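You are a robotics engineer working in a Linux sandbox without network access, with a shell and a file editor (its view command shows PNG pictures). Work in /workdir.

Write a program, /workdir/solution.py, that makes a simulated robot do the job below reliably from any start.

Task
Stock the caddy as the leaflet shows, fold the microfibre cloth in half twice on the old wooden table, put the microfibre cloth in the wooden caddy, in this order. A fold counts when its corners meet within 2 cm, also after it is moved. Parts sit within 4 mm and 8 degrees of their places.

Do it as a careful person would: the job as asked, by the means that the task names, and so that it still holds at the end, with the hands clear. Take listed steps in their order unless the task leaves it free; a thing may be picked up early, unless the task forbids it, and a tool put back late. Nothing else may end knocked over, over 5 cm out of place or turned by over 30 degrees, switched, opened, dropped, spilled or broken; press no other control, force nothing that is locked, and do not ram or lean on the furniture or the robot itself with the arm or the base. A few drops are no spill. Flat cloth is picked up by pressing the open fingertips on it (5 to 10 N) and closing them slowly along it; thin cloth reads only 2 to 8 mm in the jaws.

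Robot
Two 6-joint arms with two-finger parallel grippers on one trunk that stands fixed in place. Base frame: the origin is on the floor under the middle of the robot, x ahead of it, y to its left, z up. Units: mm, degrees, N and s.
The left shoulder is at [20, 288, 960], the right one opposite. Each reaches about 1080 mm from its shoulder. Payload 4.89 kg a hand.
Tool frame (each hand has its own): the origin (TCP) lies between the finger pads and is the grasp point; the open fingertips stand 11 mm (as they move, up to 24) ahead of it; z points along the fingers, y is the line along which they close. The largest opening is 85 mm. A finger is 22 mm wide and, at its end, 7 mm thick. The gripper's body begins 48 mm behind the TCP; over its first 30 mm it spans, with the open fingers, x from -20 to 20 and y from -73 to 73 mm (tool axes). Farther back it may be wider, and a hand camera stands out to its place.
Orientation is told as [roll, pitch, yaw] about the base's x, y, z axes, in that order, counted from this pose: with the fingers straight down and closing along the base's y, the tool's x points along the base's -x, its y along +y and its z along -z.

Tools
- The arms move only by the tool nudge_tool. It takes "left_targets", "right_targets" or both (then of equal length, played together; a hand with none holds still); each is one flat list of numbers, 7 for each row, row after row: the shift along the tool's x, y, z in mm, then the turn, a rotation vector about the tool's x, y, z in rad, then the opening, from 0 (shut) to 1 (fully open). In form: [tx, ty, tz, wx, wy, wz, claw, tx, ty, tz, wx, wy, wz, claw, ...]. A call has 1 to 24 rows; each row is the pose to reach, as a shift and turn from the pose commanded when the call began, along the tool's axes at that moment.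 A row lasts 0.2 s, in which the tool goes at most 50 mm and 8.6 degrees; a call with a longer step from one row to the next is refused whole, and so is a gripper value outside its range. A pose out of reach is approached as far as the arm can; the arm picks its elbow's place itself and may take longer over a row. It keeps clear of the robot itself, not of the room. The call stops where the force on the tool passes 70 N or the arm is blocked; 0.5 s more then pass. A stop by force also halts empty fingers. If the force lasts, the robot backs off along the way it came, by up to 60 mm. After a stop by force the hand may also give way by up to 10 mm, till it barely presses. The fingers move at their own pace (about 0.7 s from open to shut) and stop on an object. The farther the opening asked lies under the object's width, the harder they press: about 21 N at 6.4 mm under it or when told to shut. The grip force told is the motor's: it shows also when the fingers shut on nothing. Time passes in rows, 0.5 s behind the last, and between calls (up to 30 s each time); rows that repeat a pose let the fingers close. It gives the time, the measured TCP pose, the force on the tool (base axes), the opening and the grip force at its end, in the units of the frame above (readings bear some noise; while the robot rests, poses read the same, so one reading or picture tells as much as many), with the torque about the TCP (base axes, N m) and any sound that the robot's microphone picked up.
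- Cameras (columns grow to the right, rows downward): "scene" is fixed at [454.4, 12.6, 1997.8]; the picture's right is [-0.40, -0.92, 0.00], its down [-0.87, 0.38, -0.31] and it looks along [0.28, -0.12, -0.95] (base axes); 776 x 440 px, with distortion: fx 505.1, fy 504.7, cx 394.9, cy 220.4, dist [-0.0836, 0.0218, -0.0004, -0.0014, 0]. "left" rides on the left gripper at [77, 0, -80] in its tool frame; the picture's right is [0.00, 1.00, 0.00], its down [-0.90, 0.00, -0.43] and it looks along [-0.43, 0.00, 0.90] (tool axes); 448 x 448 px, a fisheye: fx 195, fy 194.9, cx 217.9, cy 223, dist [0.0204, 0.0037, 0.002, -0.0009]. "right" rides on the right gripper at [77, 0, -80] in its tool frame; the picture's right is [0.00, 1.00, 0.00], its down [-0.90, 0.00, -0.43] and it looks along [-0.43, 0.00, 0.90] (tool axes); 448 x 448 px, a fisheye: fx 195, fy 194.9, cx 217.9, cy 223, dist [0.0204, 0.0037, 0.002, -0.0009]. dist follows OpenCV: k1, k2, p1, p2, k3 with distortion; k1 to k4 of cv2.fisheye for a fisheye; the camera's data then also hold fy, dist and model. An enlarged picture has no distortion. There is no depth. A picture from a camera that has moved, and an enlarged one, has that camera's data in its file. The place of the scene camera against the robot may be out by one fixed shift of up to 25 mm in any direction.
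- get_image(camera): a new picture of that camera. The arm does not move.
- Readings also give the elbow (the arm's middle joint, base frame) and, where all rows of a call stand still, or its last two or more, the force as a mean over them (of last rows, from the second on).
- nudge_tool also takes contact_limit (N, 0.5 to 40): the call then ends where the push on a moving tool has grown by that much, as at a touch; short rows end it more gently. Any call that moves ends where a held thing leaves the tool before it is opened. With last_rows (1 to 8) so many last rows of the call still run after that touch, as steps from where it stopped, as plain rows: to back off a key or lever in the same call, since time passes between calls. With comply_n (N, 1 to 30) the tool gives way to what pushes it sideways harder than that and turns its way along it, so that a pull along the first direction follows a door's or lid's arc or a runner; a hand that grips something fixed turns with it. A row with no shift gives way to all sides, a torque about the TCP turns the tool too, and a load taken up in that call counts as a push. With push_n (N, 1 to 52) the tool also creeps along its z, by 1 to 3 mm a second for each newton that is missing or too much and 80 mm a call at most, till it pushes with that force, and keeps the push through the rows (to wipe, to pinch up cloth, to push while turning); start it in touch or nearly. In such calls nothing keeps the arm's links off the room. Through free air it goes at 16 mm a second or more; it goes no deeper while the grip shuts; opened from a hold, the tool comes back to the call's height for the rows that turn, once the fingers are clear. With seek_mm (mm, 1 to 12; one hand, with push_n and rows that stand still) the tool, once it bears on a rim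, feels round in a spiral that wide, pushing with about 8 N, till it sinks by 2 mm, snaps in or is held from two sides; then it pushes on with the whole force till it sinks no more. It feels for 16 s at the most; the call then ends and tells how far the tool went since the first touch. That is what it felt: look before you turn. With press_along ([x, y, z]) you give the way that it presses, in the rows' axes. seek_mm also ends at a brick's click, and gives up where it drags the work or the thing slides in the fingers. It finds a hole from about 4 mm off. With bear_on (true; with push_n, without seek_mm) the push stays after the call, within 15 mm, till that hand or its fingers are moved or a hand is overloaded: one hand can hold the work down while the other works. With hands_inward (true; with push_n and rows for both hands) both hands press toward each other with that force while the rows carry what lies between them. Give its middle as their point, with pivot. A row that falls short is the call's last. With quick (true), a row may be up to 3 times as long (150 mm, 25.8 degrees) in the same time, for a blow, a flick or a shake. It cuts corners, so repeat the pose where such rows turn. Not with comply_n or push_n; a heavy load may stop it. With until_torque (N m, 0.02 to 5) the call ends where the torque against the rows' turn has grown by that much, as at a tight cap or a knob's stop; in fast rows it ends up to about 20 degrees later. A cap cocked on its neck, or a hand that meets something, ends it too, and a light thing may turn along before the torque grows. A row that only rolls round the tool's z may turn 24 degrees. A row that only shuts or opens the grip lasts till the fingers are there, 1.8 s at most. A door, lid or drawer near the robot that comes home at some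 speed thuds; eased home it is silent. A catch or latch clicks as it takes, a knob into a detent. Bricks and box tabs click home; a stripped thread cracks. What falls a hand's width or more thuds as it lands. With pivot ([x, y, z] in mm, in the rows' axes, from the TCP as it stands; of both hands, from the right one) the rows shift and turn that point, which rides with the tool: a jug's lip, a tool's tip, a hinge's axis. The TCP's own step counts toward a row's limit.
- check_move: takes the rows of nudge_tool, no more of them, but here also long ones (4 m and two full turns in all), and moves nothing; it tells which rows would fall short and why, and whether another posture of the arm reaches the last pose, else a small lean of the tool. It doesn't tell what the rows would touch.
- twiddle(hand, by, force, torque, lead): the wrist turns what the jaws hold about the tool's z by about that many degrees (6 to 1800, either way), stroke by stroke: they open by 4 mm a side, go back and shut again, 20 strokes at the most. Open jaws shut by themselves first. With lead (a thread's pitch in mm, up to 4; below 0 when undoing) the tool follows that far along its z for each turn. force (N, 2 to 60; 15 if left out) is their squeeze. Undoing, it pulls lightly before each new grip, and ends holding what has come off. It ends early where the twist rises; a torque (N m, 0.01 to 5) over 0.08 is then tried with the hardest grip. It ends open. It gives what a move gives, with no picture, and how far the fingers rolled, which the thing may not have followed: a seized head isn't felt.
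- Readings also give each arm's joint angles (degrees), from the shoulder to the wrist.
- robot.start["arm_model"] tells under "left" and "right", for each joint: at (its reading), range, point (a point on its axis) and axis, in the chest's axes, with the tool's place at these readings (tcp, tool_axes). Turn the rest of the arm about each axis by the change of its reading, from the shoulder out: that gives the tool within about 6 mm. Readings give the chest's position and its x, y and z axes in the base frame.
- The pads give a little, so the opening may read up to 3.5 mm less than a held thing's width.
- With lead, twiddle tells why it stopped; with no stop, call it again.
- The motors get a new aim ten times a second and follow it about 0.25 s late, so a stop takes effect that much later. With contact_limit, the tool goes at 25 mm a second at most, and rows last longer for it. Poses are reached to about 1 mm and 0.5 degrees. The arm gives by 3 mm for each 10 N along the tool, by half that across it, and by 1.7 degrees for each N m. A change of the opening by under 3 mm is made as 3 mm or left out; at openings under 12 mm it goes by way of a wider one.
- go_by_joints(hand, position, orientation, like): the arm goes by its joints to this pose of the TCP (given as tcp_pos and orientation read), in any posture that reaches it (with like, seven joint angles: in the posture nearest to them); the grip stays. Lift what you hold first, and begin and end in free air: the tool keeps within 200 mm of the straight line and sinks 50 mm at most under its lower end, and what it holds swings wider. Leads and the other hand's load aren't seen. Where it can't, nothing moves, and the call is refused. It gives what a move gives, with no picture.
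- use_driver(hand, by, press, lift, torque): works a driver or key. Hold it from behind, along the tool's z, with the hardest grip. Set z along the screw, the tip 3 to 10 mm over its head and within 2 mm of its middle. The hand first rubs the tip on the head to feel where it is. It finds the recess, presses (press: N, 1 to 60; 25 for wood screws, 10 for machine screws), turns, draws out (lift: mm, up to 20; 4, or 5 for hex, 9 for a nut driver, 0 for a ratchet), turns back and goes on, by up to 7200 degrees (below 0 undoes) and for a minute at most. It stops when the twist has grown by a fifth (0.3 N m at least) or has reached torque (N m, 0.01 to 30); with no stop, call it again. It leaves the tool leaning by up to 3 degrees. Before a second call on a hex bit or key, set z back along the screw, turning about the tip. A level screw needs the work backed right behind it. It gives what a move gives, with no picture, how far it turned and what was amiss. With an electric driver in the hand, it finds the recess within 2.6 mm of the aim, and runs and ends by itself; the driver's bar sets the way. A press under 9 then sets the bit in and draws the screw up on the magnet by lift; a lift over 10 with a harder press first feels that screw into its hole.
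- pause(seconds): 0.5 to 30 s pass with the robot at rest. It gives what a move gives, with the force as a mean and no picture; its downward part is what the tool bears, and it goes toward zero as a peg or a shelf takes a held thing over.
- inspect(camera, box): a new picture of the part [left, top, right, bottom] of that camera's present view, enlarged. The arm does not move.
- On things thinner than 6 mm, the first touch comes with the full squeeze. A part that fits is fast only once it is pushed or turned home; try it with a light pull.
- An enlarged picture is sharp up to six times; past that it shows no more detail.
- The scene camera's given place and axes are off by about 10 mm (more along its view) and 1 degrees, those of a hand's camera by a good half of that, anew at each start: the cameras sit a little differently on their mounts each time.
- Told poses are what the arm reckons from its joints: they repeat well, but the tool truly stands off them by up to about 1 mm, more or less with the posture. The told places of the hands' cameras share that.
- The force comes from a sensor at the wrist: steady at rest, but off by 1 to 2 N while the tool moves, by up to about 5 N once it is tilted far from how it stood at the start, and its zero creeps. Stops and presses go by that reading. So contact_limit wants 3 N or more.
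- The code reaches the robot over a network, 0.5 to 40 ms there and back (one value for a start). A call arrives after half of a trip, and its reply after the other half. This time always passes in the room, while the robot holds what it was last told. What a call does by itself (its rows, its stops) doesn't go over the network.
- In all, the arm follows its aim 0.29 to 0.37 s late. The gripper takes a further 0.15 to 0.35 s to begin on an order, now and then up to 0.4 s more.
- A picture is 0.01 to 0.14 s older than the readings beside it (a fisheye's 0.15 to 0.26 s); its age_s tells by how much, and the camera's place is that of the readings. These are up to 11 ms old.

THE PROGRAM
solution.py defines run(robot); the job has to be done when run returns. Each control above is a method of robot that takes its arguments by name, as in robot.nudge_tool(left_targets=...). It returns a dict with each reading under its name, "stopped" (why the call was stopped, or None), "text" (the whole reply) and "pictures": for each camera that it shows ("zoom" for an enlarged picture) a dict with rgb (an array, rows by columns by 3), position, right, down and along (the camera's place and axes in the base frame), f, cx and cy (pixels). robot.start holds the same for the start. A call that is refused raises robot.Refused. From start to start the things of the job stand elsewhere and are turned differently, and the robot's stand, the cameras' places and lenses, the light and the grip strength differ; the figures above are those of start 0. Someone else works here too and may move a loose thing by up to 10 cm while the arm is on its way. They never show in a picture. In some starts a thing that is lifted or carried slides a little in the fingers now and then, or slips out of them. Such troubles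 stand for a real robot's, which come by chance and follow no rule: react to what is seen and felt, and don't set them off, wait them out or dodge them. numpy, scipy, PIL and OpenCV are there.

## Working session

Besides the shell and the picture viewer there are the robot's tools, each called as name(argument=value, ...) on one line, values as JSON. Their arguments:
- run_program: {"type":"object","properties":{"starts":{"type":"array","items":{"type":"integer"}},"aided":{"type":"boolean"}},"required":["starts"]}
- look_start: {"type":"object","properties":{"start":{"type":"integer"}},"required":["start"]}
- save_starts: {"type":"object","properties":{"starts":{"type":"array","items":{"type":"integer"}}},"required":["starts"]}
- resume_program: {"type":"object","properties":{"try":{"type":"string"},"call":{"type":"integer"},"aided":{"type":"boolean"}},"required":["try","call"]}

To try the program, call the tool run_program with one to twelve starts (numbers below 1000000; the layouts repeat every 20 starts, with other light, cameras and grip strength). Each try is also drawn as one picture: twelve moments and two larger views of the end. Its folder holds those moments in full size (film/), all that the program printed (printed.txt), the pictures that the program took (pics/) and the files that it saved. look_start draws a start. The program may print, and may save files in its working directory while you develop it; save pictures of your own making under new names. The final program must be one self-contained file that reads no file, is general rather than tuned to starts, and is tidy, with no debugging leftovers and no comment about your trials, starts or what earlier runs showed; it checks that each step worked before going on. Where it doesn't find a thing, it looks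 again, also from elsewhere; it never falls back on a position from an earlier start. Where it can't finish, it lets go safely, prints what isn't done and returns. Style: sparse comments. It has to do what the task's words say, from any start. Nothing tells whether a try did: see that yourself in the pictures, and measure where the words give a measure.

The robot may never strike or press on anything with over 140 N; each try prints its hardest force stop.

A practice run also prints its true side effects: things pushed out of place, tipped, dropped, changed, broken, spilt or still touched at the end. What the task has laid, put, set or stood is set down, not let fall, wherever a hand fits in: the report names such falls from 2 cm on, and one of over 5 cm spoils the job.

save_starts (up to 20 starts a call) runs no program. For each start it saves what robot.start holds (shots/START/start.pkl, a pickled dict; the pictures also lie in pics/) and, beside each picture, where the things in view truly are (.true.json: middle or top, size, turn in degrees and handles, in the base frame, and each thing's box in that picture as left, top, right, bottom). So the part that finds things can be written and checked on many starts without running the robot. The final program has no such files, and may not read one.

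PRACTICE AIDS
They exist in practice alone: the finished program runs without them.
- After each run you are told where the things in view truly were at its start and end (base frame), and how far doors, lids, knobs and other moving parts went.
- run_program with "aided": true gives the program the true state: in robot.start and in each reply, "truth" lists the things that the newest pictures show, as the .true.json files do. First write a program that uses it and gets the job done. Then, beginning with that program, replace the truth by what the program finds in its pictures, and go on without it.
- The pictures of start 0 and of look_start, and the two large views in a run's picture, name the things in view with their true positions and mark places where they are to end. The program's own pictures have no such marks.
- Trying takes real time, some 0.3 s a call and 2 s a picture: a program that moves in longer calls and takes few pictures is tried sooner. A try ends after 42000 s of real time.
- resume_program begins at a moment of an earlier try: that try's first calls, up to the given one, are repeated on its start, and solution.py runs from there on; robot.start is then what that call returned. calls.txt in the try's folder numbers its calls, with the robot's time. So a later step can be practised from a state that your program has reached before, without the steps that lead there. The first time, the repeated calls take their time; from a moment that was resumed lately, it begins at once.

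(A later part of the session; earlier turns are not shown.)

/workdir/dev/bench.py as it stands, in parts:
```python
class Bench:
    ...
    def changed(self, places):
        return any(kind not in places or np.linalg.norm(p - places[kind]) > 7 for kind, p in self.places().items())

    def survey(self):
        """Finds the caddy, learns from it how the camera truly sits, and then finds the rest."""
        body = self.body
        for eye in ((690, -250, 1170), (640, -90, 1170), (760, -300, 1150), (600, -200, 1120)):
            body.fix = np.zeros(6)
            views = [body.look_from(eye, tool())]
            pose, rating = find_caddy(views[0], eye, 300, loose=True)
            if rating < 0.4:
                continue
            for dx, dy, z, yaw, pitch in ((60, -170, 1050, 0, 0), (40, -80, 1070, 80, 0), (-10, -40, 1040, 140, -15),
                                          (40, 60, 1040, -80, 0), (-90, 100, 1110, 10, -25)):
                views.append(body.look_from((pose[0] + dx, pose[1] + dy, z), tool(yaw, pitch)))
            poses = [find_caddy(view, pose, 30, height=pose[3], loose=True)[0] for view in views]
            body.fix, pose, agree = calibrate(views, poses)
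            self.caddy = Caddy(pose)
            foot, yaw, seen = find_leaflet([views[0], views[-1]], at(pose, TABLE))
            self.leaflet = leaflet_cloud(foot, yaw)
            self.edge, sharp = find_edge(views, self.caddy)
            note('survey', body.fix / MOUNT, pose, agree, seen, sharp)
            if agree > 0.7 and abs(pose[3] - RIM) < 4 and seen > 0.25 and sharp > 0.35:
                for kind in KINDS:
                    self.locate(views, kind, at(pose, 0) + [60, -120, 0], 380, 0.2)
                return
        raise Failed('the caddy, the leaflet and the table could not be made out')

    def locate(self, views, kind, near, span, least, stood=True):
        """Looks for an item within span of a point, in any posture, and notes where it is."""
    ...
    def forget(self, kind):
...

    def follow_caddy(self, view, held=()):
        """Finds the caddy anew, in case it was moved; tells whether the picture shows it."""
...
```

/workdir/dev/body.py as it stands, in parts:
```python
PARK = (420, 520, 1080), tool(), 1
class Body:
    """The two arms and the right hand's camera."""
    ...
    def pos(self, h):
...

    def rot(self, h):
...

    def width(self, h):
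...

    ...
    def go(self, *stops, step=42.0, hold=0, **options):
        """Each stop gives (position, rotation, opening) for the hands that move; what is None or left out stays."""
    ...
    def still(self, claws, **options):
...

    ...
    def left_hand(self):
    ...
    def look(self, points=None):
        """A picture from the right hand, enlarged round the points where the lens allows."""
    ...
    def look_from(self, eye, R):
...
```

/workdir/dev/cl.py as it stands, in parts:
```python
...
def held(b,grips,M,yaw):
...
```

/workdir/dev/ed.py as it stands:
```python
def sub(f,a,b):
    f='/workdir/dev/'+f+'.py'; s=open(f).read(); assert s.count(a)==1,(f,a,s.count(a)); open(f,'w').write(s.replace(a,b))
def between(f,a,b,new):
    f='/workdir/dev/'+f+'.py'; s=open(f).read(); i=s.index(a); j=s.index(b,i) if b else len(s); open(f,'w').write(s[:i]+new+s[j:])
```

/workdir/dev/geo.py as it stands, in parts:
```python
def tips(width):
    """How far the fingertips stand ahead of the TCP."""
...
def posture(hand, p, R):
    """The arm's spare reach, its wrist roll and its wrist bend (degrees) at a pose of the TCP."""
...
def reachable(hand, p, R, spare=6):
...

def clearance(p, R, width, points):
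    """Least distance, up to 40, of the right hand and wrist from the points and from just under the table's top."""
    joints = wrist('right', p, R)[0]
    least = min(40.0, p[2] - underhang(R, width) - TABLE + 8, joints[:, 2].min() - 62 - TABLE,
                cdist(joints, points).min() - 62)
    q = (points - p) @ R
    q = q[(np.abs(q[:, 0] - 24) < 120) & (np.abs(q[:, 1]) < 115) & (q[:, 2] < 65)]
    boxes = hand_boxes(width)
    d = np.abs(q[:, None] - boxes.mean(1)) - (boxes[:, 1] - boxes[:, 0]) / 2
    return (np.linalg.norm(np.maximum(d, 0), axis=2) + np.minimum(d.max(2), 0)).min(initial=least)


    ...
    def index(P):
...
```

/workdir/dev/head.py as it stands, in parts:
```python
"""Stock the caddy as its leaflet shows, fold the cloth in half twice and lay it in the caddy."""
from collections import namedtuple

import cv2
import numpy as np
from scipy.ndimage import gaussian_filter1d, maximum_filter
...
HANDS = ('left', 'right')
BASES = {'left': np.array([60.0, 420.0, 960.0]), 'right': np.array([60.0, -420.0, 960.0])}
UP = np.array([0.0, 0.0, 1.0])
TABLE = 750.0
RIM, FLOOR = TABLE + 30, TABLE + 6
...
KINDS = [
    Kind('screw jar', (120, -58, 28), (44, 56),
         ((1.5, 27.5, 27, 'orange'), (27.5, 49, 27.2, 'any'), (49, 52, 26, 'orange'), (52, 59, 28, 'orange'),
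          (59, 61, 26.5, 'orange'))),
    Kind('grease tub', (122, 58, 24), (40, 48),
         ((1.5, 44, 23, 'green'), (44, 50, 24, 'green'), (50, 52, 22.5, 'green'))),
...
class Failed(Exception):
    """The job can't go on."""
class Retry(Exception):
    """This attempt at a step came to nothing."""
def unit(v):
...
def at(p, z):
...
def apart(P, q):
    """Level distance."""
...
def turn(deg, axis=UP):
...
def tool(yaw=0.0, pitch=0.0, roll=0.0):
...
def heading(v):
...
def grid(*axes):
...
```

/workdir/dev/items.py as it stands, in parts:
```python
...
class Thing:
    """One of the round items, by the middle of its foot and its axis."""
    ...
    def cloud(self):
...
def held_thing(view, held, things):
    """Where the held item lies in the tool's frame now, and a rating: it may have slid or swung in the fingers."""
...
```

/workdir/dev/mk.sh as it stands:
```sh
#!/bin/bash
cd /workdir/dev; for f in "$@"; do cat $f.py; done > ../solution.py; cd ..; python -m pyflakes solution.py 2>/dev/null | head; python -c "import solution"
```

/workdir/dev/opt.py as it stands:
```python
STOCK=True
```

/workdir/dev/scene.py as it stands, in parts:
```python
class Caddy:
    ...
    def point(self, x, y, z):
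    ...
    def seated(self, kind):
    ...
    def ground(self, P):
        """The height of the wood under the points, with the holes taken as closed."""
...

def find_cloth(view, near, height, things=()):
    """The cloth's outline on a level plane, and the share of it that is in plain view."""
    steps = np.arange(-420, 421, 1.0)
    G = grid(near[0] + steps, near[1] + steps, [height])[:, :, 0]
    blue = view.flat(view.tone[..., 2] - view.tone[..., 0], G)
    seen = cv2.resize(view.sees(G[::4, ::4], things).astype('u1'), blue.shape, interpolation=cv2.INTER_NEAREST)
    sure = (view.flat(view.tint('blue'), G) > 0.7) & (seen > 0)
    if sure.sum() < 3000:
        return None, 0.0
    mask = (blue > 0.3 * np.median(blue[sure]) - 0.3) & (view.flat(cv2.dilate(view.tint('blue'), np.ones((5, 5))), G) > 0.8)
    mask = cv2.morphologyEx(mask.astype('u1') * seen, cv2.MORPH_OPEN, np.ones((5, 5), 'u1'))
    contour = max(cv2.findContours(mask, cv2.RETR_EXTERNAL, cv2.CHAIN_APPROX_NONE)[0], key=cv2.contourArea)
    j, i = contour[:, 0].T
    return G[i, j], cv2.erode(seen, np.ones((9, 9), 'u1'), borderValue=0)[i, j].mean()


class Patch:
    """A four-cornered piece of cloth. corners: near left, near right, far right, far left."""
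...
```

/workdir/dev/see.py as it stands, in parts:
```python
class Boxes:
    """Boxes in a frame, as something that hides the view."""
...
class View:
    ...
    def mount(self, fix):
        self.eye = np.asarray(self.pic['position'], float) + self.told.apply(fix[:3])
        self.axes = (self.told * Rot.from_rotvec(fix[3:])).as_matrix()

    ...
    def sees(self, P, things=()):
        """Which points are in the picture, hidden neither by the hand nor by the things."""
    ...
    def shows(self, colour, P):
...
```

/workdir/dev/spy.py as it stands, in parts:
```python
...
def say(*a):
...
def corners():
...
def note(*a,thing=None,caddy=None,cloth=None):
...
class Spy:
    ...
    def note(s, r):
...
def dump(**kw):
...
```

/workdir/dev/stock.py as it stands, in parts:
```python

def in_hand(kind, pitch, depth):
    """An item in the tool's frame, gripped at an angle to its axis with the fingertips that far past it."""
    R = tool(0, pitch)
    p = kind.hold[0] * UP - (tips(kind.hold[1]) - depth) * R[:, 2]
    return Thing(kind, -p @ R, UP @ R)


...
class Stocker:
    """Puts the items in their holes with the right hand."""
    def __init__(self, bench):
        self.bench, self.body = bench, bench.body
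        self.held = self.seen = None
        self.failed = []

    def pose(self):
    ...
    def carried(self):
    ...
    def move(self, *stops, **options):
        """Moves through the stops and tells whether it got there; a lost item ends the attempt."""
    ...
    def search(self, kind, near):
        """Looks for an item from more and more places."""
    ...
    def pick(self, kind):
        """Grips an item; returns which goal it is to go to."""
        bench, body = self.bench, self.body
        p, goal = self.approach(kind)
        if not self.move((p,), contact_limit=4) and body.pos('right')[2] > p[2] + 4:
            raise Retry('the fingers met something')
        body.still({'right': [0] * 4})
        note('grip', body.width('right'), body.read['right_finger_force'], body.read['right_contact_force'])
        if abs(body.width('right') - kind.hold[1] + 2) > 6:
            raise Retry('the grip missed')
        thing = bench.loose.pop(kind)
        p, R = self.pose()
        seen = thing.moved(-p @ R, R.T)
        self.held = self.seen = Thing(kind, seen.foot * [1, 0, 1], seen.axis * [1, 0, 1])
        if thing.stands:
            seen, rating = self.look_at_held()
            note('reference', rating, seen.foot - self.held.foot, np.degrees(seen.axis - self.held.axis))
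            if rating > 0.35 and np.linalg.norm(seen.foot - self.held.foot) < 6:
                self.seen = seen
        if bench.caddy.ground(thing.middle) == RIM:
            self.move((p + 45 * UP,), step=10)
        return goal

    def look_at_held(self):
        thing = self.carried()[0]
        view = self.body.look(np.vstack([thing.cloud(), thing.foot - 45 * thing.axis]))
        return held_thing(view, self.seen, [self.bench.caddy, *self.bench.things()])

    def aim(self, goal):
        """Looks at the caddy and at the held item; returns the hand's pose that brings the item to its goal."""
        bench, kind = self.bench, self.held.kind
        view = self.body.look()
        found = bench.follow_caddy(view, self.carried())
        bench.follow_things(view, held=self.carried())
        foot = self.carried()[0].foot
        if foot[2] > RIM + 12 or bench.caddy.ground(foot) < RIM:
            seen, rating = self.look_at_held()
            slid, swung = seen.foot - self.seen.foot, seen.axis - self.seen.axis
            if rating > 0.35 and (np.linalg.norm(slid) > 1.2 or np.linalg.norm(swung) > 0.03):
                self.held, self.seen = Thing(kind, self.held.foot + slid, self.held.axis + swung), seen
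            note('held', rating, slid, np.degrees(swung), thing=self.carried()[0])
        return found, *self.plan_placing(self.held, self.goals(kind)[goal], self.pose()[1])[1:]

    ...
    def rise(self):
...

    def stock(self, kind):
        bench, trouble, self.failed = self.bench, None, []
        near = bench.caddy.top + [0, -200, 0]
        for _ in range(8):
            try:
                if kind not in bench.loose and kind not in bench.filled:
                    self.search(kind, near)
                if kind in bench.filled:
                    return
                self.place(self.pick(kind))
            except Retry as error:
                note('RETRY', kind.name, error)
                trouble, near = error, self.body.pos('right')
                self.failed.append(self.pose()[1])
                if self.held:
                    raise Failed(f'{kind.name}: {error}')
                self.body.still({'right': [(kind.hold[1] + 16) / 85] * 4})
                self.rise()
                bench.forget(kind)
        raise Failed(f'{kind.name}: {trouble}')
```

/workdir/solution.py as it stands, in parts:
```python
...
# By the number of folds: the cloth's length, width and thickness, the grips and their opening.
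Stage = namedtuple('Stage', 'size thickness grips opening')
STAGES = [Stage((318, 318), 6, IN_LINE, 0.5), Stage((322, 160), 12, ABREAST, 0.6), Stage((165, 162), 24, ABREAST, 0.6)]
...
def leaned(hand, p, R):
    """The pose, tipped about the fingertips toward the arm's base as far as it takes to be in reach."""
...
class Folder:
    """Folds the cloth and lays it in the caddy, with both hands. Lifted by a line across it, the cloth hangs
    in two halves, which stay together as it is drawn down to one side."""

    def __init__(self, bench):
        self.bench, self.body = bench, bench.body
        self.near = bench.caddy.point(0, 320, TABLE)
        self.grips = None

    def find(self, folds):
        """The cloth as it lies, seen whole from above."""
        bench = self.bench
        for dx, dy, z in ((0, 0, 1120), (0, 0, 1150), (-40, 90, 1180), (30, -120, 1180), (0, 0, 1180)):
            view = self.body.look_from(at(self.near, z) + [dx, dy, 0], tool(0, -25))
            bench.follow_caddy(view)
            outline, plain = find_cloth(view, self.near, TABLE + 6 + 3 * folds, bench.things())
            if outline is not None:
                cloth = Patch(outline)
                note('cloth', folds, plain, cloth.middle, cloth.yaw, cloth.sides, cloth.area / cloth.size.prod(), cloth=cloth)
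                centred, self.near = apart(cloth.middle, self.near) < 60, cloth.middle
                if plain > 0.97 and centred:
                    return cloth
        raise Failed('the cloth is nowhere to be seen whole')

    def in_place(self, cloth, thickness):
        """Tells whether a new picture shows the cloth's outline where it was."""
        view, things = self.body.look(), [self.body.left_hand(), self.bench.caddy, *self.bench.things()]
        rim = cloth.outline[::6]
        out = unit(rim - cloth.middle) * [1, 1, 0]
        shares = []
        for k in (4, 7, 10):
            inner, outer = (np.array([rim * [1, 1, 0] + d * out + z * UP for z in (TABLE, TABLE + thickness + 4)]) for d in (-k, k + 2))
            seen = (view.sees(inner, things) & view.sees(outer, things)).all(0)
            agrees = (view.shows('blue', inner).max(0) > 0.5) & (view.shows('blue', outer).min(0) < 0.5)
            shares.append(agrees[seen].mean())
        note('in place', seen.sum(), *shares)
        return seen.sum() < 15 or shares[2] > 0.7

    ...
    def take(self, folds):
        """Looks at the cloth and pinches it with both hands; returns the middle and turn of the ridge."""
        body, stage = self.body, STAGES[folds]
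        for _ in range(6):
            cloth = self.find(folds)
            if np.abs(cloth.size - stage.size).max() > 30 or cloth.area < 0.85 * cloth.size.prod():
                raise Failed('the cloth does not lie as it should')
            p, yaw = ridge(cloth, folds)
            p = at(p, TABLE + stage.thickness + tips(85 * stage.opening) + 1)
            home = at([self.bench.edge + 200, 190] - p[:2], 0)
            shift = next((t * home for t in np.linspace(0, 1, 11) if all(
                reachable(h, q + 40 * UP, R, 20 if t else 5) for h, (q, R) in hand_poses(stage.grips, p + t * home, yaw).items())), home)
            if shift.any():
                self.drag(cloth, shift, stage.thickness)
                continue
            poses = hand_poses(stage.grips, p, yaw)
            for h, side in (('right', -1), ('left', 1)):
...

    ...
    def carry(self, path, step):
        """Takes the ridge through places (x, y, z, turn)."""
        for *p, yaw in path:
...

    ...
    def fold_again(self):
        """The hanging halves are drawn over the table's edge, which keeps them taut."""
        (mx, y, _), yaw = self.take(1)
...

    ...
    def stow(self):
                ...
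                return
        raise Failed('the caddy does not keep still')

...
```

View /workdir/pics/m.png

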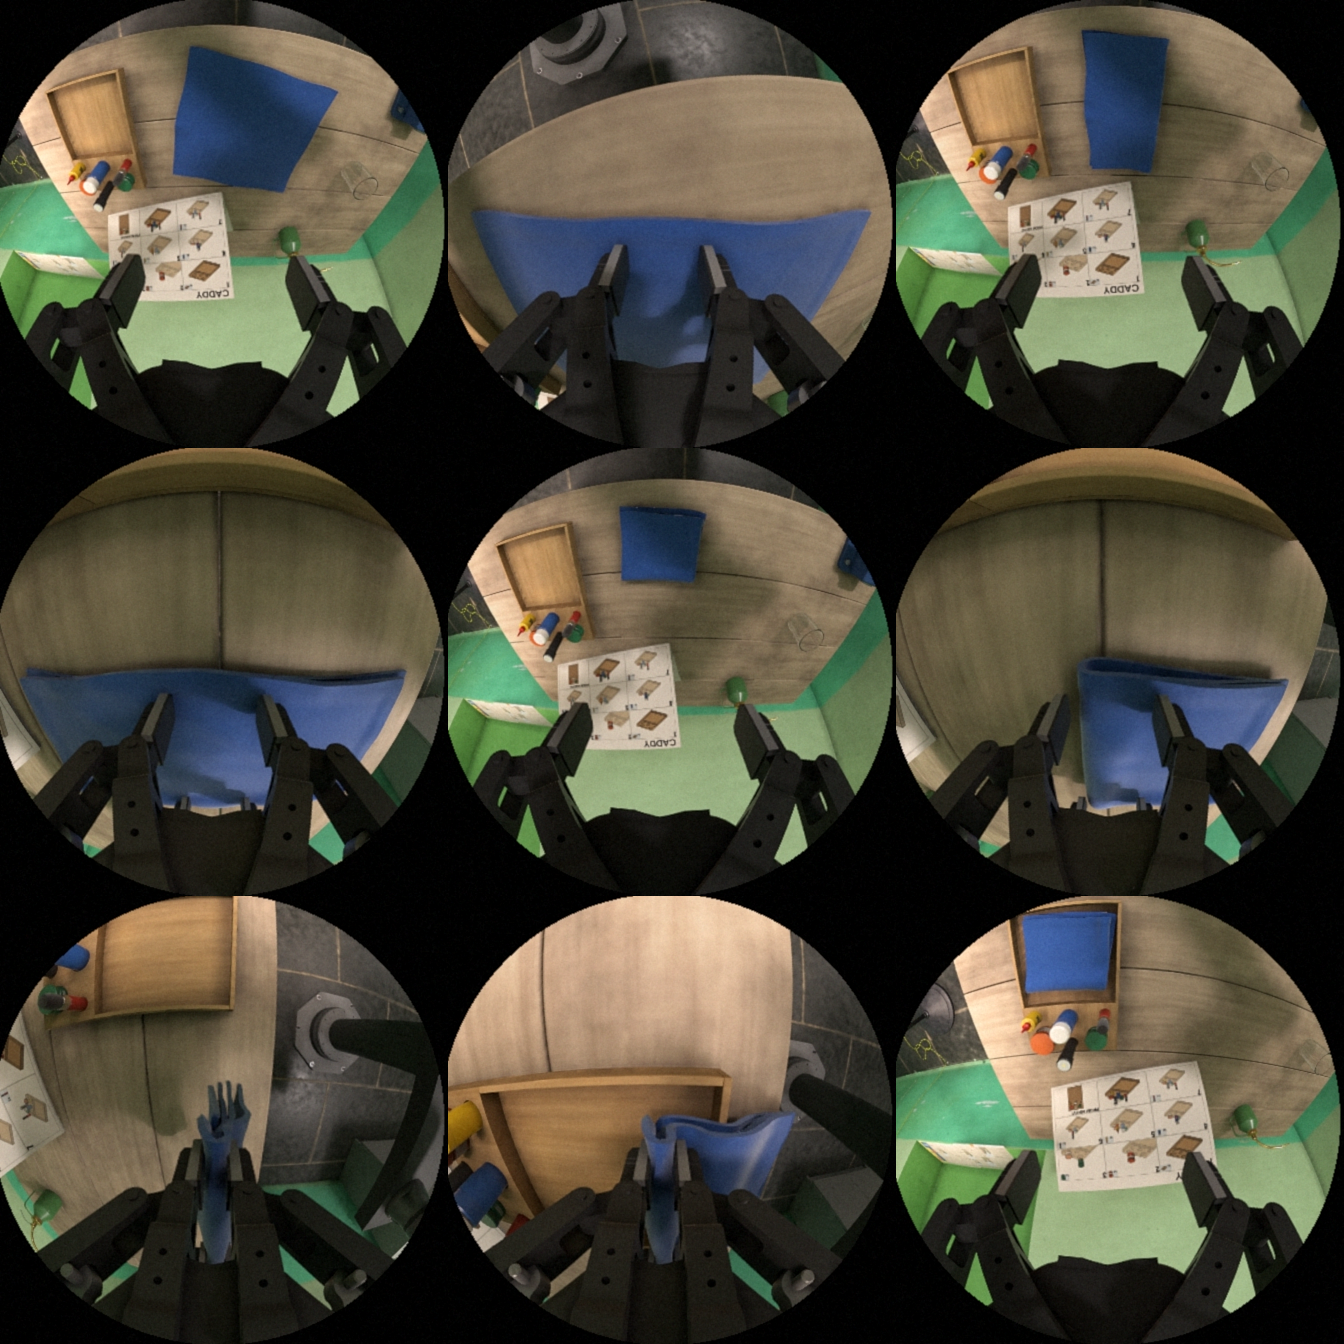

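```bash
cd /workdir && cat > dev/fold.py <<'E'


# Where each hand pinches, from the middle of the ridge that the two raise, and its turn.
IN_LINE = {'left': ([125, 0, 0], 0), 'right': ([-125, 0, 0], 0)}
ABREAST = {'left': ([0, 60, 0], -90), 'right': ([0, -60, 0], 90)}
# The cloth as it lies flat, folded once and folded twice, and how it is pinched then.
Stage = namedtuple('Stage', 'size thickness grips opening')
OPEN, STRIP, PACK = STAGES = (Stage((318, 318), 6, IN_LINE, 0.5), Stage((322, 158), 12, ABREAST, 0.6),
                              Stage((162, 162), 24, ABREAST, 0.6))


def hand_poses(grips, p, yaw):
    return {h: (p + turn(yaw) @ offset, tool(yaw + twist)) for h, (offset, twist) in grips.items()}


def ridge(cloth, stage):
    """The middle and the turn of the line to pinch. The offsets allow for the layers' sliding as they are laid."""
    _, near_right, far_right, far_left = cloth.corners
    if stage is OPEN:
        p, yaw = cloth.middle + cloth.frame @ [0, -TUNE['d1'], 0], cloth.yaw + TUNE['r1']
    elif stage is STRIP:
        yaw = heading(far_right - near_right)
        p, yaw = (near_right + far_right) / 2 + turn(yaw) @ [-TUNE['d2'], 76, 0], yaw + TUNE['r2']
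    else:
        yaw = heading(far_left - far_right) - 90
        p = (far_left + far_right) / 2 + turn(yaw) @ [-TUNE['d3'], 0, 0]
    return at(p, TABLE + stage.thickness + tips(85 * stage.opening) + 1), yaw


class Folder:
    """Folds the cloth and lays it in the caddy, with both hands. Lifted by a line across it, the cloth hangs
    in two halves, which stay together as it is drawn down to one side."""

    def __init__(self, bench):
        self.bench, self.body = bench, bench.body
        self.near = self.grips = None

    def find(self):
        """The cloth as it lies, seen whole from above, and its stage."""
        bench, body = self.bench, self.body
        if self.near is None:
            self.near = bench.caddy.top + [0, 300, 0]
        for dx, dy, yaw in ((0, 0, 0), (0, 0, 0), (0, 0, 30), (0, 150, 0), (60, -200, -30), (-60, -400, 0), (0, 0, 0)):
            target, R = at(self.near, TABLE) + [dx, dy, 0], tool(yaw)
            body.go({'right': (*leaned('right', target + 415 * UP - R @ body.lens['position'], R, target), 1)}, hold=2)
            view = body.look()
            bench.follow_caddy(view)
            outline, plain = find_cloth(view, target, bench.things())
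            if outline is not None:
                cloth = Patch(outline)
                note('cloth', plain, cloth.middle, cloth.yaw, cloth.sides, cloth.area / cloth.size.prod(), cloth=cloth)
                self.near = cloth.middle
                if plain > 0.97 and apart(cloth.middle, target) < 60:
                    stage = min(STAGES, key=lambda s: np.abs(cloth.size - s.size).max())
                    if np.abs(cloth.size - stage.size).max() > 30 or cloth.area < 0.85 * cloth.size.prod():
                        raise Failed('the cloth does not lie as it should')
                    return cloth, stage
        raise Failed('the cloth is nowhere to be seen whole')

    def in_place(self, cloth, stage):
        """Tells whether a new picture shows the cloth's outline where it was."""
        view, things = self.body.look(), [self.body.left_hand(), self.bench.caddy, *self.bench.things()]
        rim = cloth.outline[::6] * [1, 1, 0]
        out = unit(rim - at(cloth.middle, 0))
        inner, outer = (np.array([rim + d * out + z * UP for z in (TABLE, TABLE + stage.thickness + 4)]) for d in (-5, 7))
        seen = (view.sees(inner, things) & view.sees(outer, things)).all(0)
        agrees = (view.shows('blue', inner).max(0) > 0.5) & (view.shows('blue', outer).min(0) < 0.5)
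        note('in place', seen.sum(), agrees[seen].mean())
        return agrees[seen].sum() >= 0.7 * seen.sum()

    def drag(self, cloth, stage, shift):
        """Slides the cloth by the fingertips of one hand, set near its leading edge."""
        body, rim = self.body, cloth.outline - cloth.middle
        p = at(cloth.middle + 0.7 * rim[(unit(rim) @ unit(shift)).argmax()], TABLE + stage.thickness + tips(60) + 1)
        hand = max(HANDS, key=lambda h: posture(h, p, tool())[0])
        R = tool((heading(shift) + 90) % 180 - 90)
        note('drag', hand, p, shift)
        if hand == 'left':
            body.go({'right': (body.pos('right') - [0, 300, 0],)})
        body.go({hand: (*leaned(hand, at(p, 950), R), 0.7)}, {hand: (p + 30 * UP, R)})
        body.go({hand: (p,)}, contact_limit=8)
        body.still({hand: [0.7] * 3}, push_n=5)
        body.go({hand: (body.pos(hand) + shift,)}, step=8, push_n=5)
        body.go({hand: leaned(hand, at(body.pos(hand), 950), R)})
        body.go({'left': PARK})
        self.near = cloth.middle + shift

    def take(self, cloth, stage):
        """Pinches the cloth with both hands; returns the middle and the turn of the ridge."""
        body, (p, yaw) = self.body, ridge(cloth, stage)
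        poses = hand_poses(stage.grips, p, yaw)
        inward = at([self.bench.edge + 200, 190] - p[:2], 0)
        for share in np.linspace(0, 1, 11):
            if all(reachable(h, q + share * inward + 40 * UP, R, 20 if share else 5) for h, (q, R) in poses.items()):
                break
        if share:
            self.drag(cloth, stage, share * inward)
            raise Retry('the cloth lay out of reach')
        for h in ('right', 'left'):
            q, R = poses[h]
            body.go({h: (*leaned(h, at(q, 980) + OUTWARD[h], R), stage.opening)})
        self.grips = stage.grips
        body.go({h: leaned(h, at(q, 900), R) for h, (q, R) in poses.items()},
                {h: (q + 30 * UP, R) for h, (q, R) in poses.items()})
        body.go(poses, hold=1, contact_limit=15)
        if not self.in_place(cloth, stage):
            raise Retry('the cloth was moved')
        self.pinch(stage.opening)
        return p, yaw

    def pinch(self, opening):
        """Presses the fingertips on the cloth and closes them slowly along it."""
        body, rows = self.body, [opening] * 3 + list(np.linspace(opening, 0, 12))
        for _ in range(4):
            if not body.still({h: rows + [0] * 5 for h in HANDS}, push_n=7):
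                break
            rows = list(np.arange(min(map(body.width, HANDS)) / 85, 0, -opening / 11))
        note('pinch', *[(body.width(h), body.read[h + '_finger_force'], body.pos(h)[2].item()) for h in HANDS])
        self.check_hold()

    def check_hold(self):
        if not all(2 < self.body.width(h) < 26 for h in HANDS):
            raise Retry('the fingers do not hold the cloth')

    def carry(self, path, step):
        """Takes the ridge through places (x, y, z, turn)."""
        for *p, yaw in path:
            stop = {h: leaned(h, *pose) for h, pose in hand_poses(self.grips, np.array(p), yaw).items()}
            for _ in range(3):
                stopped = self.body.go(stop, step=step)
                self.check_hold()
                if not stopped:
                    break
            self.near = np.array(p)

    def let_go(self):
        body, self.grips = self.body, None
        body.still({h: [max(claw, body.claw[h]) for claw in (0.1, 0.2, 0.3, 0.4, 0.4, 0.4)] for h in HANDS})
        body.go({h: leaned(h, at(body.pos(h), 920), body.rot(h)) for h in HANDS}, step=25)
        body.go({h: leaned(h, at(body.pos(h), 980) + OUTWARD[h], body.rot(h)) for h in HANDS})
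        body.go({'left': PARK})

    def set_down(self):
        """Lays what still hangs from the hands on the table, and lets go."""
        body = self.body
        if self.grips:
            p = (body.pos('left') + body.pos('right')) / 2
            if p[2] > 810:
                x, y = self.bench.edge + 200, self.bench.caddy.cloud()[:, 1].max() + 190
                body.go(*({h: leaned(h, *pose) for h, pose in hand_poses(self.grips, q, 0).items()}
                          for q in (at(p, 975), np.array([x - 150, y, 975]), np.array([x, y, 810]))), step=20)
                self.near = np.array([x - 80, y, TABLE])
            self.let_go()

    def fold_once(self, p, yaw):
        x = self.bench.edge + 211
        y = max(self.bench.caddy.cloud()[:, 1].max() + 70, min(100, p[1] + 10))
        self.carry([((p[0] + x) / 2, (p[1] + y) / 2, 930, yaw / 2), (x, y - 35, 932, 0)], 15)
        self.carry([(x, y + 10, 915, 0), (x, y + 150, 782, 0), (x, y + 160, 782, 0)], 18)
        self.near -= [0, 70, 0]

    def fold_again(self, p, yaw):
        """The hanging halves are drawn over the table's edge, which keeps them taut."""
        x, y = self.bench.edge, p[1]
        self.carry([(p[0] - 20, y, 940, yaw), (x - 24, y, 945, 0)], 20)
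        self.carry([(x - 24, y, 850, 0), (x + 31, y, 805, 0), (x + 71, y, 797, 0), (x + 201, y, 792, 0)], 16)
        self.near -= [60, 0, 0]

    def caddy_stays(self, caddy):
        hanging = Boxes(self.near, caddy.frame, [[[-120, -90, -190], [25, 90, 0]]])
        self.bench.follow_caddy(self.body.look(), [self.body.left_hand(), hanging])
        return np.linalg.norm((self.bench.caddy.pose - caddy.pose) * [1, 1, 2, 0]) < 10

    def stow(self, p, yaw):
        """The folded cloth hangs by its spine and is drawn over the caddy's near wall."""
        self.carry([(p[0] - 60, p[1], 945, yaw), (p[0] - 110, p[1] - 20, 975, yaw)], 20)
        for _ in range(4):
            caddy = self.bench.caddy
            x = min((self.bench.edge - 24 - caddy.top[0]) / caddy.frame[0, 0], -205)
            for leg, step in (([(x, 975)], 25), ([(x, 870), (x + 50, 830)], 18), ([(-114, 822)], 18),
                              ([(-54, 802), (TUNE['s'], 798)], 12)):
                self.carry([(*caddy.point(s, 0, z), caddy.pose[2] + TUNE['r4']) for s, z in leg], step)
                if not self.caddy_stays(caddy):
                    self.carry([(*at(self.near, 975), caddy.pose[2])], 20)
                    break
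            else:
                self.near = caddy.point(-55, 0, FLOOR)
                return
        raise Failed('the caddy does not keep still')

    def bring_to(self, folds):
        """Works on the cloth till a picture shows that many folds; one more stands for its lying in the caddy."""
        trouble = 'the cloth did not stay as it was laid'
        for _ in range(7):
            if self.seen is None:
                self.seen = self.find()
            cloth, stage = self.seen
            inside = (self.bench.caddy.ground(0.85 * cloth.corners + 0.15 * cloth.middle) == FLOOR).all()
            if STAGES.index(stage) + (stage is PACK and inside) >= folds:
                return
            self.seen = None
            try:
                (self.fold_once, self.fold_again, self.stow)[STAGES.index(stage)](*self.take(cloth, stage))
                self.let_go()
            except Retry as error:
                note('RETRY', error)
                trouble = error
                self.set_down()
        raise Failed(trouble)
E
cat > dev/main.py <<'E'


def run(robot):
    bench = Bench(Body(robot))
    stocker, folder = Stocker(bench), Folder(bench)
    steps = [('finding the things', bench.survey),
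             *((f'putting the {kind.name} in its hole', partial(stocker.stock, kind)) for kind in KINDS),
             ('checking the stocked caddy', stocker.check),
             ('the first fold', partial(folder.bring_to, 1)),
             ('the second fold', partial(folder.bring_to, 2)),
             ('putting the cloth in the caddy', partial(folder.bring_to, 3))]
    for i, (name, step) in enumerate(steps):
        try:
            step()
        except (Failed, robot.Refused) as error:
            print(f'Stopped at {name}: {error}. Not done:', ', '.join(name for name, _ in steps[i:]))
            with suppress(robot.Refused):
                stocker.set_down()
                folder.set_down()
            return
    print('Done: the caddy is stocked, and the cloth lies in it, folded twice.')
E
cat > dev/e12.py <<'E'
TUNE=dict(d1=5.5,r1=0.5,d2=4,r2=-0.4,d3=22,r4=1.5,s=-12)
_run=run; _B=Bench
class Bench(_B):
    def __init__(s,b): super().__init__(b); BENCH.append(s)
BENCH=[]
if not STOCK: Stocker.stock=lambda s,k:None; Stocker.check=lambda s:None
def run(robot):
    t0=time.process_time()
    try: _run(Spy(robot)); print(corners())
    except Exception: say(traceback.format_exc()); print(traceback.format_exc()[-300:])
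    say('cpu',time.process_time()-t0)
    dump(fix=BENCH[0].body.fix,pose=BENCH[0].caddy.pose,tune=TUNE)
E
python - <<'E'
exec(open('/workdir/dev/ed.py').read())
sub('fold','self.near = self.grips = None','self.near = self.grips = self.seen = None')
sub('head','from collections import namedtuple\n','from collections import namedtuple\nfrom contextlib import suppress\nfrom functools import partial\n')
sub('head',"UP = np.array","OUTWARD = {'left': np.array([0.0, 130.0, 0.0]), 'right': np.array([0.0, -130.0, 0.0])}\nUP = np.array")
sub('geo','def clearance(','''def leaned(hand, p, R, pivot=None):
    """The pose, tipped about a point (the fingertips) toward the arm's base as far as it takes to be in reach."""
    pivot = p + tips(0) * R[:, 2] if pivot is None else pivot
    for angle in range(0, 37, 2):
        S = turn(angle, np.cross(UP, BASES[hand] - p))
        if reachable(hand, pivot + S @ (p - pivot), S @ R):
            break
    return pivot + S @ (p - pivot), S @ R


def clearance(''')
sub('scene','''def find_cloth(view, near, height, things=()):
    """The cloth's outline on a level plane, and the share of it that is in plain view."""
    steps = np.arange(-420, 421, 1.0)
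    G = grid(near[0] + steps, near[1] + steps, [height])[:, :, 0]''','''def find_cloth(view, near, things):
    """The cloth's outline, and the share of it that is in plain view."""
    steps = np.arange(-330, 331)
    G = grid(near[0] + steps, near[1] + steps, [TABLE + 8])[:, :, 0]''')
sub('scene','''    contour = max(cv2.findContours(mask, cv2.RETR_EXTERNAL, cv2.CHAIN_APPROX_NONE)[0], key=cv2.contourArea)
    j, i = contour[:, 0].T
''','''    contours = [c[:, 0] for c in cv2.findContours(mask, cv2.RETR_EXTERNAL, cv2.CHAIN_APPROX_NONE)[0]
                if cv2.contourArea(c) > 3000]
    if not contours:
        return None, 0.0
    j, i = max(contours, key=lambda c: cv2.contourArea(c) * np.exp(-np.linalg.norm(c.mean(0) - 330) / 150)).T
''')
sub('bench','''        body = self.body
        for eye in ((690''','''        body = self.body
        body.go({'left': PARK})
        for eye in ((690''')
sub('stock','''    def stock(self, kind):''','''    def set_down(self):
        """Lowers what the hand still holds till it bears on something, and lets go."""
        if self.held:
            width, self.held = self.held.kind.hold[1], None
            self.move((self.body.pos('right') - 200 * UP,), contact_limit=4)
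            self.body.still({'right': [(width + 10) / 85] * 5})
            self.rise()

    def check(self):
        """Looks at the stocked caddy from two sides and sees to any item that isn't in its hole."""
        bench, deck = self.bench, self.bench.caddy.point(100, 0, 1060)
        views = []
        for offset, yaw, pitch in (([-130, -60, 0], 20, -20), ([-20, -130, 0], 85, -20)):
            views.append(self.body.look_from(deck + offset, tool(yaw, pitch)))
            bench.follow_caddy(views[-1])
        for kind in KINDS:
            if not bench.locate(views, kind, bench.caddy.seated(kind).foot, 10, 0.2):
                bench.forget(kind)
            self.stock(kind)

    def stock(self, kind):''')
E
dev/mk.sh head geo see items scene body bench stock fold main spy opt e12; grep -h -E "reference|held " runs/020_start19/notes.txt runs/020_start2/notes.txt | cut -c1-130 | head -40
```

```text
 22    50 reference 0.82 [ 0.3  0.8 -0.5] [0. 0. 0.]
 25    58 held 0.79 [-0.  -0.7 -0.3] [-0.1 -0.   0. ] [ 756.1 -237.1  806.2] tilt 0.00 err [-0.9  0.9  0.2] 0
 28    67 held 0.80 [-0.  -0.5  0.1] [-0.2  0.   0. ] [ 879.4 -156.3  830.7] tilt 0.00 err [-0.6  0.7  0.7] 0
 40    89 reference 0.89 [-0.1 -0.2 -0.6] [-0.  -0.2  0. ]
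 43    98 held 0.94 [0.1 0.2 0.1] [0. 0. 0.] [ 813.  -170.3  826.5] tilt 0.10 err [-0.   0.7  0.5] 0
 46   106 held 0.88 [-0.2  0.   0.1] [ 0. -0. -0.] [884.4 -40.3 826.5] tilt 0.50 err [-0.6  0.7  0.5] 1
 59   134 reference 0.55 [ 1.   1.5 -1.1] [ 0. -0. -0.]
 62   143 held 0.48 [ 0.1 -0.5  0.2] [0.1 0.3 0. ] [ 952.2 -143.2  853.9] tilt 0.10 err [-1.8  1.8 -0.1] 0
 65   152 held 0.55 [ 0.8 -0.4  0.3] [-0.1  0.1 -0. ] [836.8 -97.7 855.9] tilt 0.30 err [-1.2  1.3 -0.1] 0
 77   174 reference 0.69 [ 0.5  1.5 -0.9] [-1.2 -0.   0. ]
 81   187 held 0.78 [ 2.3 -0.1 -0.3] [-0.  0. -0.] [ 825.3 -173.7  850.7] tilt 0.10 err [-0.7 -0.7 -0.3] 0
 93   205 reference 0.64 [ 1.4  0.1 -1.2] [-1.5  0.5  0.3]
 96   216 held 0.74 [ 0.2  0.  -0.7] [ 0.1 -0.2 -0. ] [898.6 -98.7 858.2] tilt 0.30 err [ 0.6  0.3 -0.8] 1
108   236 reference 0.76 [-0.6  0.6  0.4] [-0.9  0.5  0. ]
112   246 held 0.71 [ 0.  -1.8 -1.6] [ 0.4  0.2 -0. ] [ 761.  -213.5  854.9] tilt 0.40 err [-2.   0.5  1.9] 1
115   254 held 0.75 [ 0.7  0.1 -0.4] [-0.  0.  0.] [776.9 -81.1 829.1] tilt 0.40 err [-2.1 -0.1  1.1] 1
118   259 held 0.77 [ 0.3 -0.1 -0.2] [-0. -0. -0.] [831.5 -21.  853.6] tilt 0.30 err [-2.5  0.   1.6] 1
 23    54 reference 0.78 [ 0.2 -0.6 -0.2] [ 0. -0. -0.]
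 26    62 held 0.82 [-0.4  0.1  0.1] [ 0. -0.  0.] [ 624.8 -470.8  800.8] tilt 0.10 err [ 0.8  1.2 -0.2] 0
 29    71 held 0.78 [-0.5  0.4  0.1] [ 0.1 -0.2  0. ] [ 669.  -354.8  848. ] tilt 0.10 err [1.  1.2 0. ] 0
 32    78 held 0.77 [-0.6  0.2  0.1] [-0.1 -0.1 -0. ] [ 748.3 -305.9  830.4] tilt 0.10 err [ 0.3  1.1 -0.6] 0
 44   102 reference 0.79 [ 0.3 -0.9  0. ] [ 0. -0. -0.]
 47   111 held 0.76 [-0.2 -0.1  0.3] [ 0.  0. -0.] [ 696.3 -270.6  826.3] tilt 0.10 err [-0.7  0.4  0.3] 0
 50   117 held 0.76 [-0.2  0.1  0.4] [ 0.  0. -0.] [ 753.8 -190.2  825.7] tilt 0.10 err [-0.2 -0.2 -0.3] 0
 62   137 reference 0.75 [-0.4 -0.1  1.4] [-0.3 -0.6  0. ]
 65   146 held 0.77 [-0.1  0.1  0.2] [ 0.  -0.1  0. ] [ 823.5 -309.9  854.1] tilt 0.30 err [0.5 0.1 0.1] 1
 68   154 held 0.76 [-0.4  0.3 -0.2] [ 0. -0.  0.] [ 707.  -247.6  856.5] tilt 0.40 err [ 1.  -0.6  0.5] 1
 80   176 reference 0.65 [ 0.6 -0.2  0. ] [-1.3 -0.5  0. ]
 83   185 held 0.69 [-0.6  0.2  0.4] [ 0.  0. -0.] [ 622.9 -334.4  850.7] tilt 0.10 err [-0.1  0.6 -0.3] 0
 87   194 held 0.75 [-1.4  0.1  0.1] [-0. -0. -0.] [ 700.2 -321.9  851.8] tilt 0.40 err [ 1.2  1.1 -1.2] 0
 99   212 reference 0.80 [1.8 0.  1.6] [-1.1 -0.4  0. ]
102   221 held 0.76 [ 0.2 -0.  -0.1] [ 0. -0.  0.] [ 816.2 -332.8  828.5] tilt 0.10 err [ 2.2  2.2 -0.5] 0
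105   227 held 0.82 [-0.1  0.3  0.1] [ 0.1  0.  -0. ] [ 769.3 -247.4  858.3] tilt 0.10 err [ 2.3  1.6 -0.7] 0
117   247 reference 0.78 [-0.  -0.4  0.3] [-1.1 -0.2  0. ]
121   258 held 0.72 [-0.7  0.7  0.2] [0. 0. 0.] [ 625.7 -267.3  828.5] tilt 0.30 err [ 0.7 -0.3 -0.5] 0
124   267 held 0.78 [-1.   1.3  1.5] [0. 0. 0.] [ 702.  -170.9  852.9] tilt 0.30 err [ 2.   0.1 -2.1] 0
```

```bash
cd /workdir && python - <<'E'
exec(open('/workdir/dev/ed.py').read())
between('stock',"        self.held = self.seen = Thing(kind, seen.foot * [1, 0, 1]","        if bench.caddy.ground(thing.middle) == RIM","""        self.held, self.bias = Thing(kind, seen.foot * [1, 0, 1], seen.axis * [1, 0, 1]), np.zeros((2, 3))
        if thing.stands:
            change, rating = self.look_at_held()
            note('reference', rating, change[0], np.degrees(change[1]))
            if rating > 0.35 and np.linalg.norm(change[0]) < 6:
                self.bias = change
""")
between('stock',"    def look_at_held(self):","    def aim(self, goal):",'''    def look_at_held(self):
        """How far the held item's foot and axis seem to have moved in the fingers, and a rating."""
        held, thing = self.held, self.carried()[0]
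        view = self.body.look(np.vstack([thing.cloud(), thing.foot - 45 * thing.axis]))
        before = Thing(held.kind, *[held.foot, held.axis] + self.bias)
        now, rating = held_thing(view, before, [self.bench.caddy, *self.bench.things()])
        return np.array([now.foot - before.foot, now.axis - before.axis]), rating

''')
between('stock',"            seen, rating = self.look_at_held()\n            slid","        return found, *self",'''            change, rating = self.look_at_held()
            slid, swung = (change - np.clip(change, -NOISE, NOISE)) * [1, 0, 1] * (rating > 0.35)
            self.held = Thing(kind, self.held.foot + slid, self.held.axis + swung)
            note('held', rating, change[0], np.degrees(change[1]), thing=self.carried()[0])
''')
sub('stock','self.held = self.seen = None','self.held = self.bias = None')
sub('stock','''

def in_hand(''','''

NOISE = np.array([[0.8], [0.012]])


def in_hand(''')
E
dev/mk.sh head geo see items scene body bench stock fold main spy opt e12
cat > dev/rep.py <<'E'
import sys,glob,re
for d in sorted(glob.glob(f'/workdir/runs/{sys.argv[1]}_start*'),key=lambda d:int(d.split('start')[1])):
    try: L=open(d+'/notes.txt').read().split('\n')
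    except Exception: print(d,'no notes'); continue
    print('##',d.split('_')[-1],L[-2][:30])
    last=None
    for i,l in enumerate(L):
        if re.search('RETRY|STOP|seek|drag|heard|reach|Error',l) or ('TRUTH' in l and ('caddy' in l or not re.search(r'\] [0-3]$',l))): print('  ',l[:130])
        elif ' held ' in l:
            v=[abs(float(x)) for x in re.findall(r'-?\d+\.\d*',l)[:7]]
            if v[0]<0.4 or max(v[1:4])>3.5 or max(v[4:7])>2.5: print('  ',l[:130])
        elif ' locate ' in l and ' 2 10 ' in l:
            if float(l.split(' 2 10 ')[1].split()[0])<0.4: print('  ',l[:110])
        elif 'in place' in l and float(l.split()[-1])<0.85: print('  ',l)
        elif ' pinch ' in l: print('    pinch',re.findall(r'\((\d+\.\d)',l))
        elif '  true ' in l:
            if l!=last and int(l.split('max')[1])<400: print('  ',l.strip()[5:], '|', re.sub(r' +',' ',L[i-2].split(']')[1])[:7])
            last=l
E
```

```text
(no output)
```

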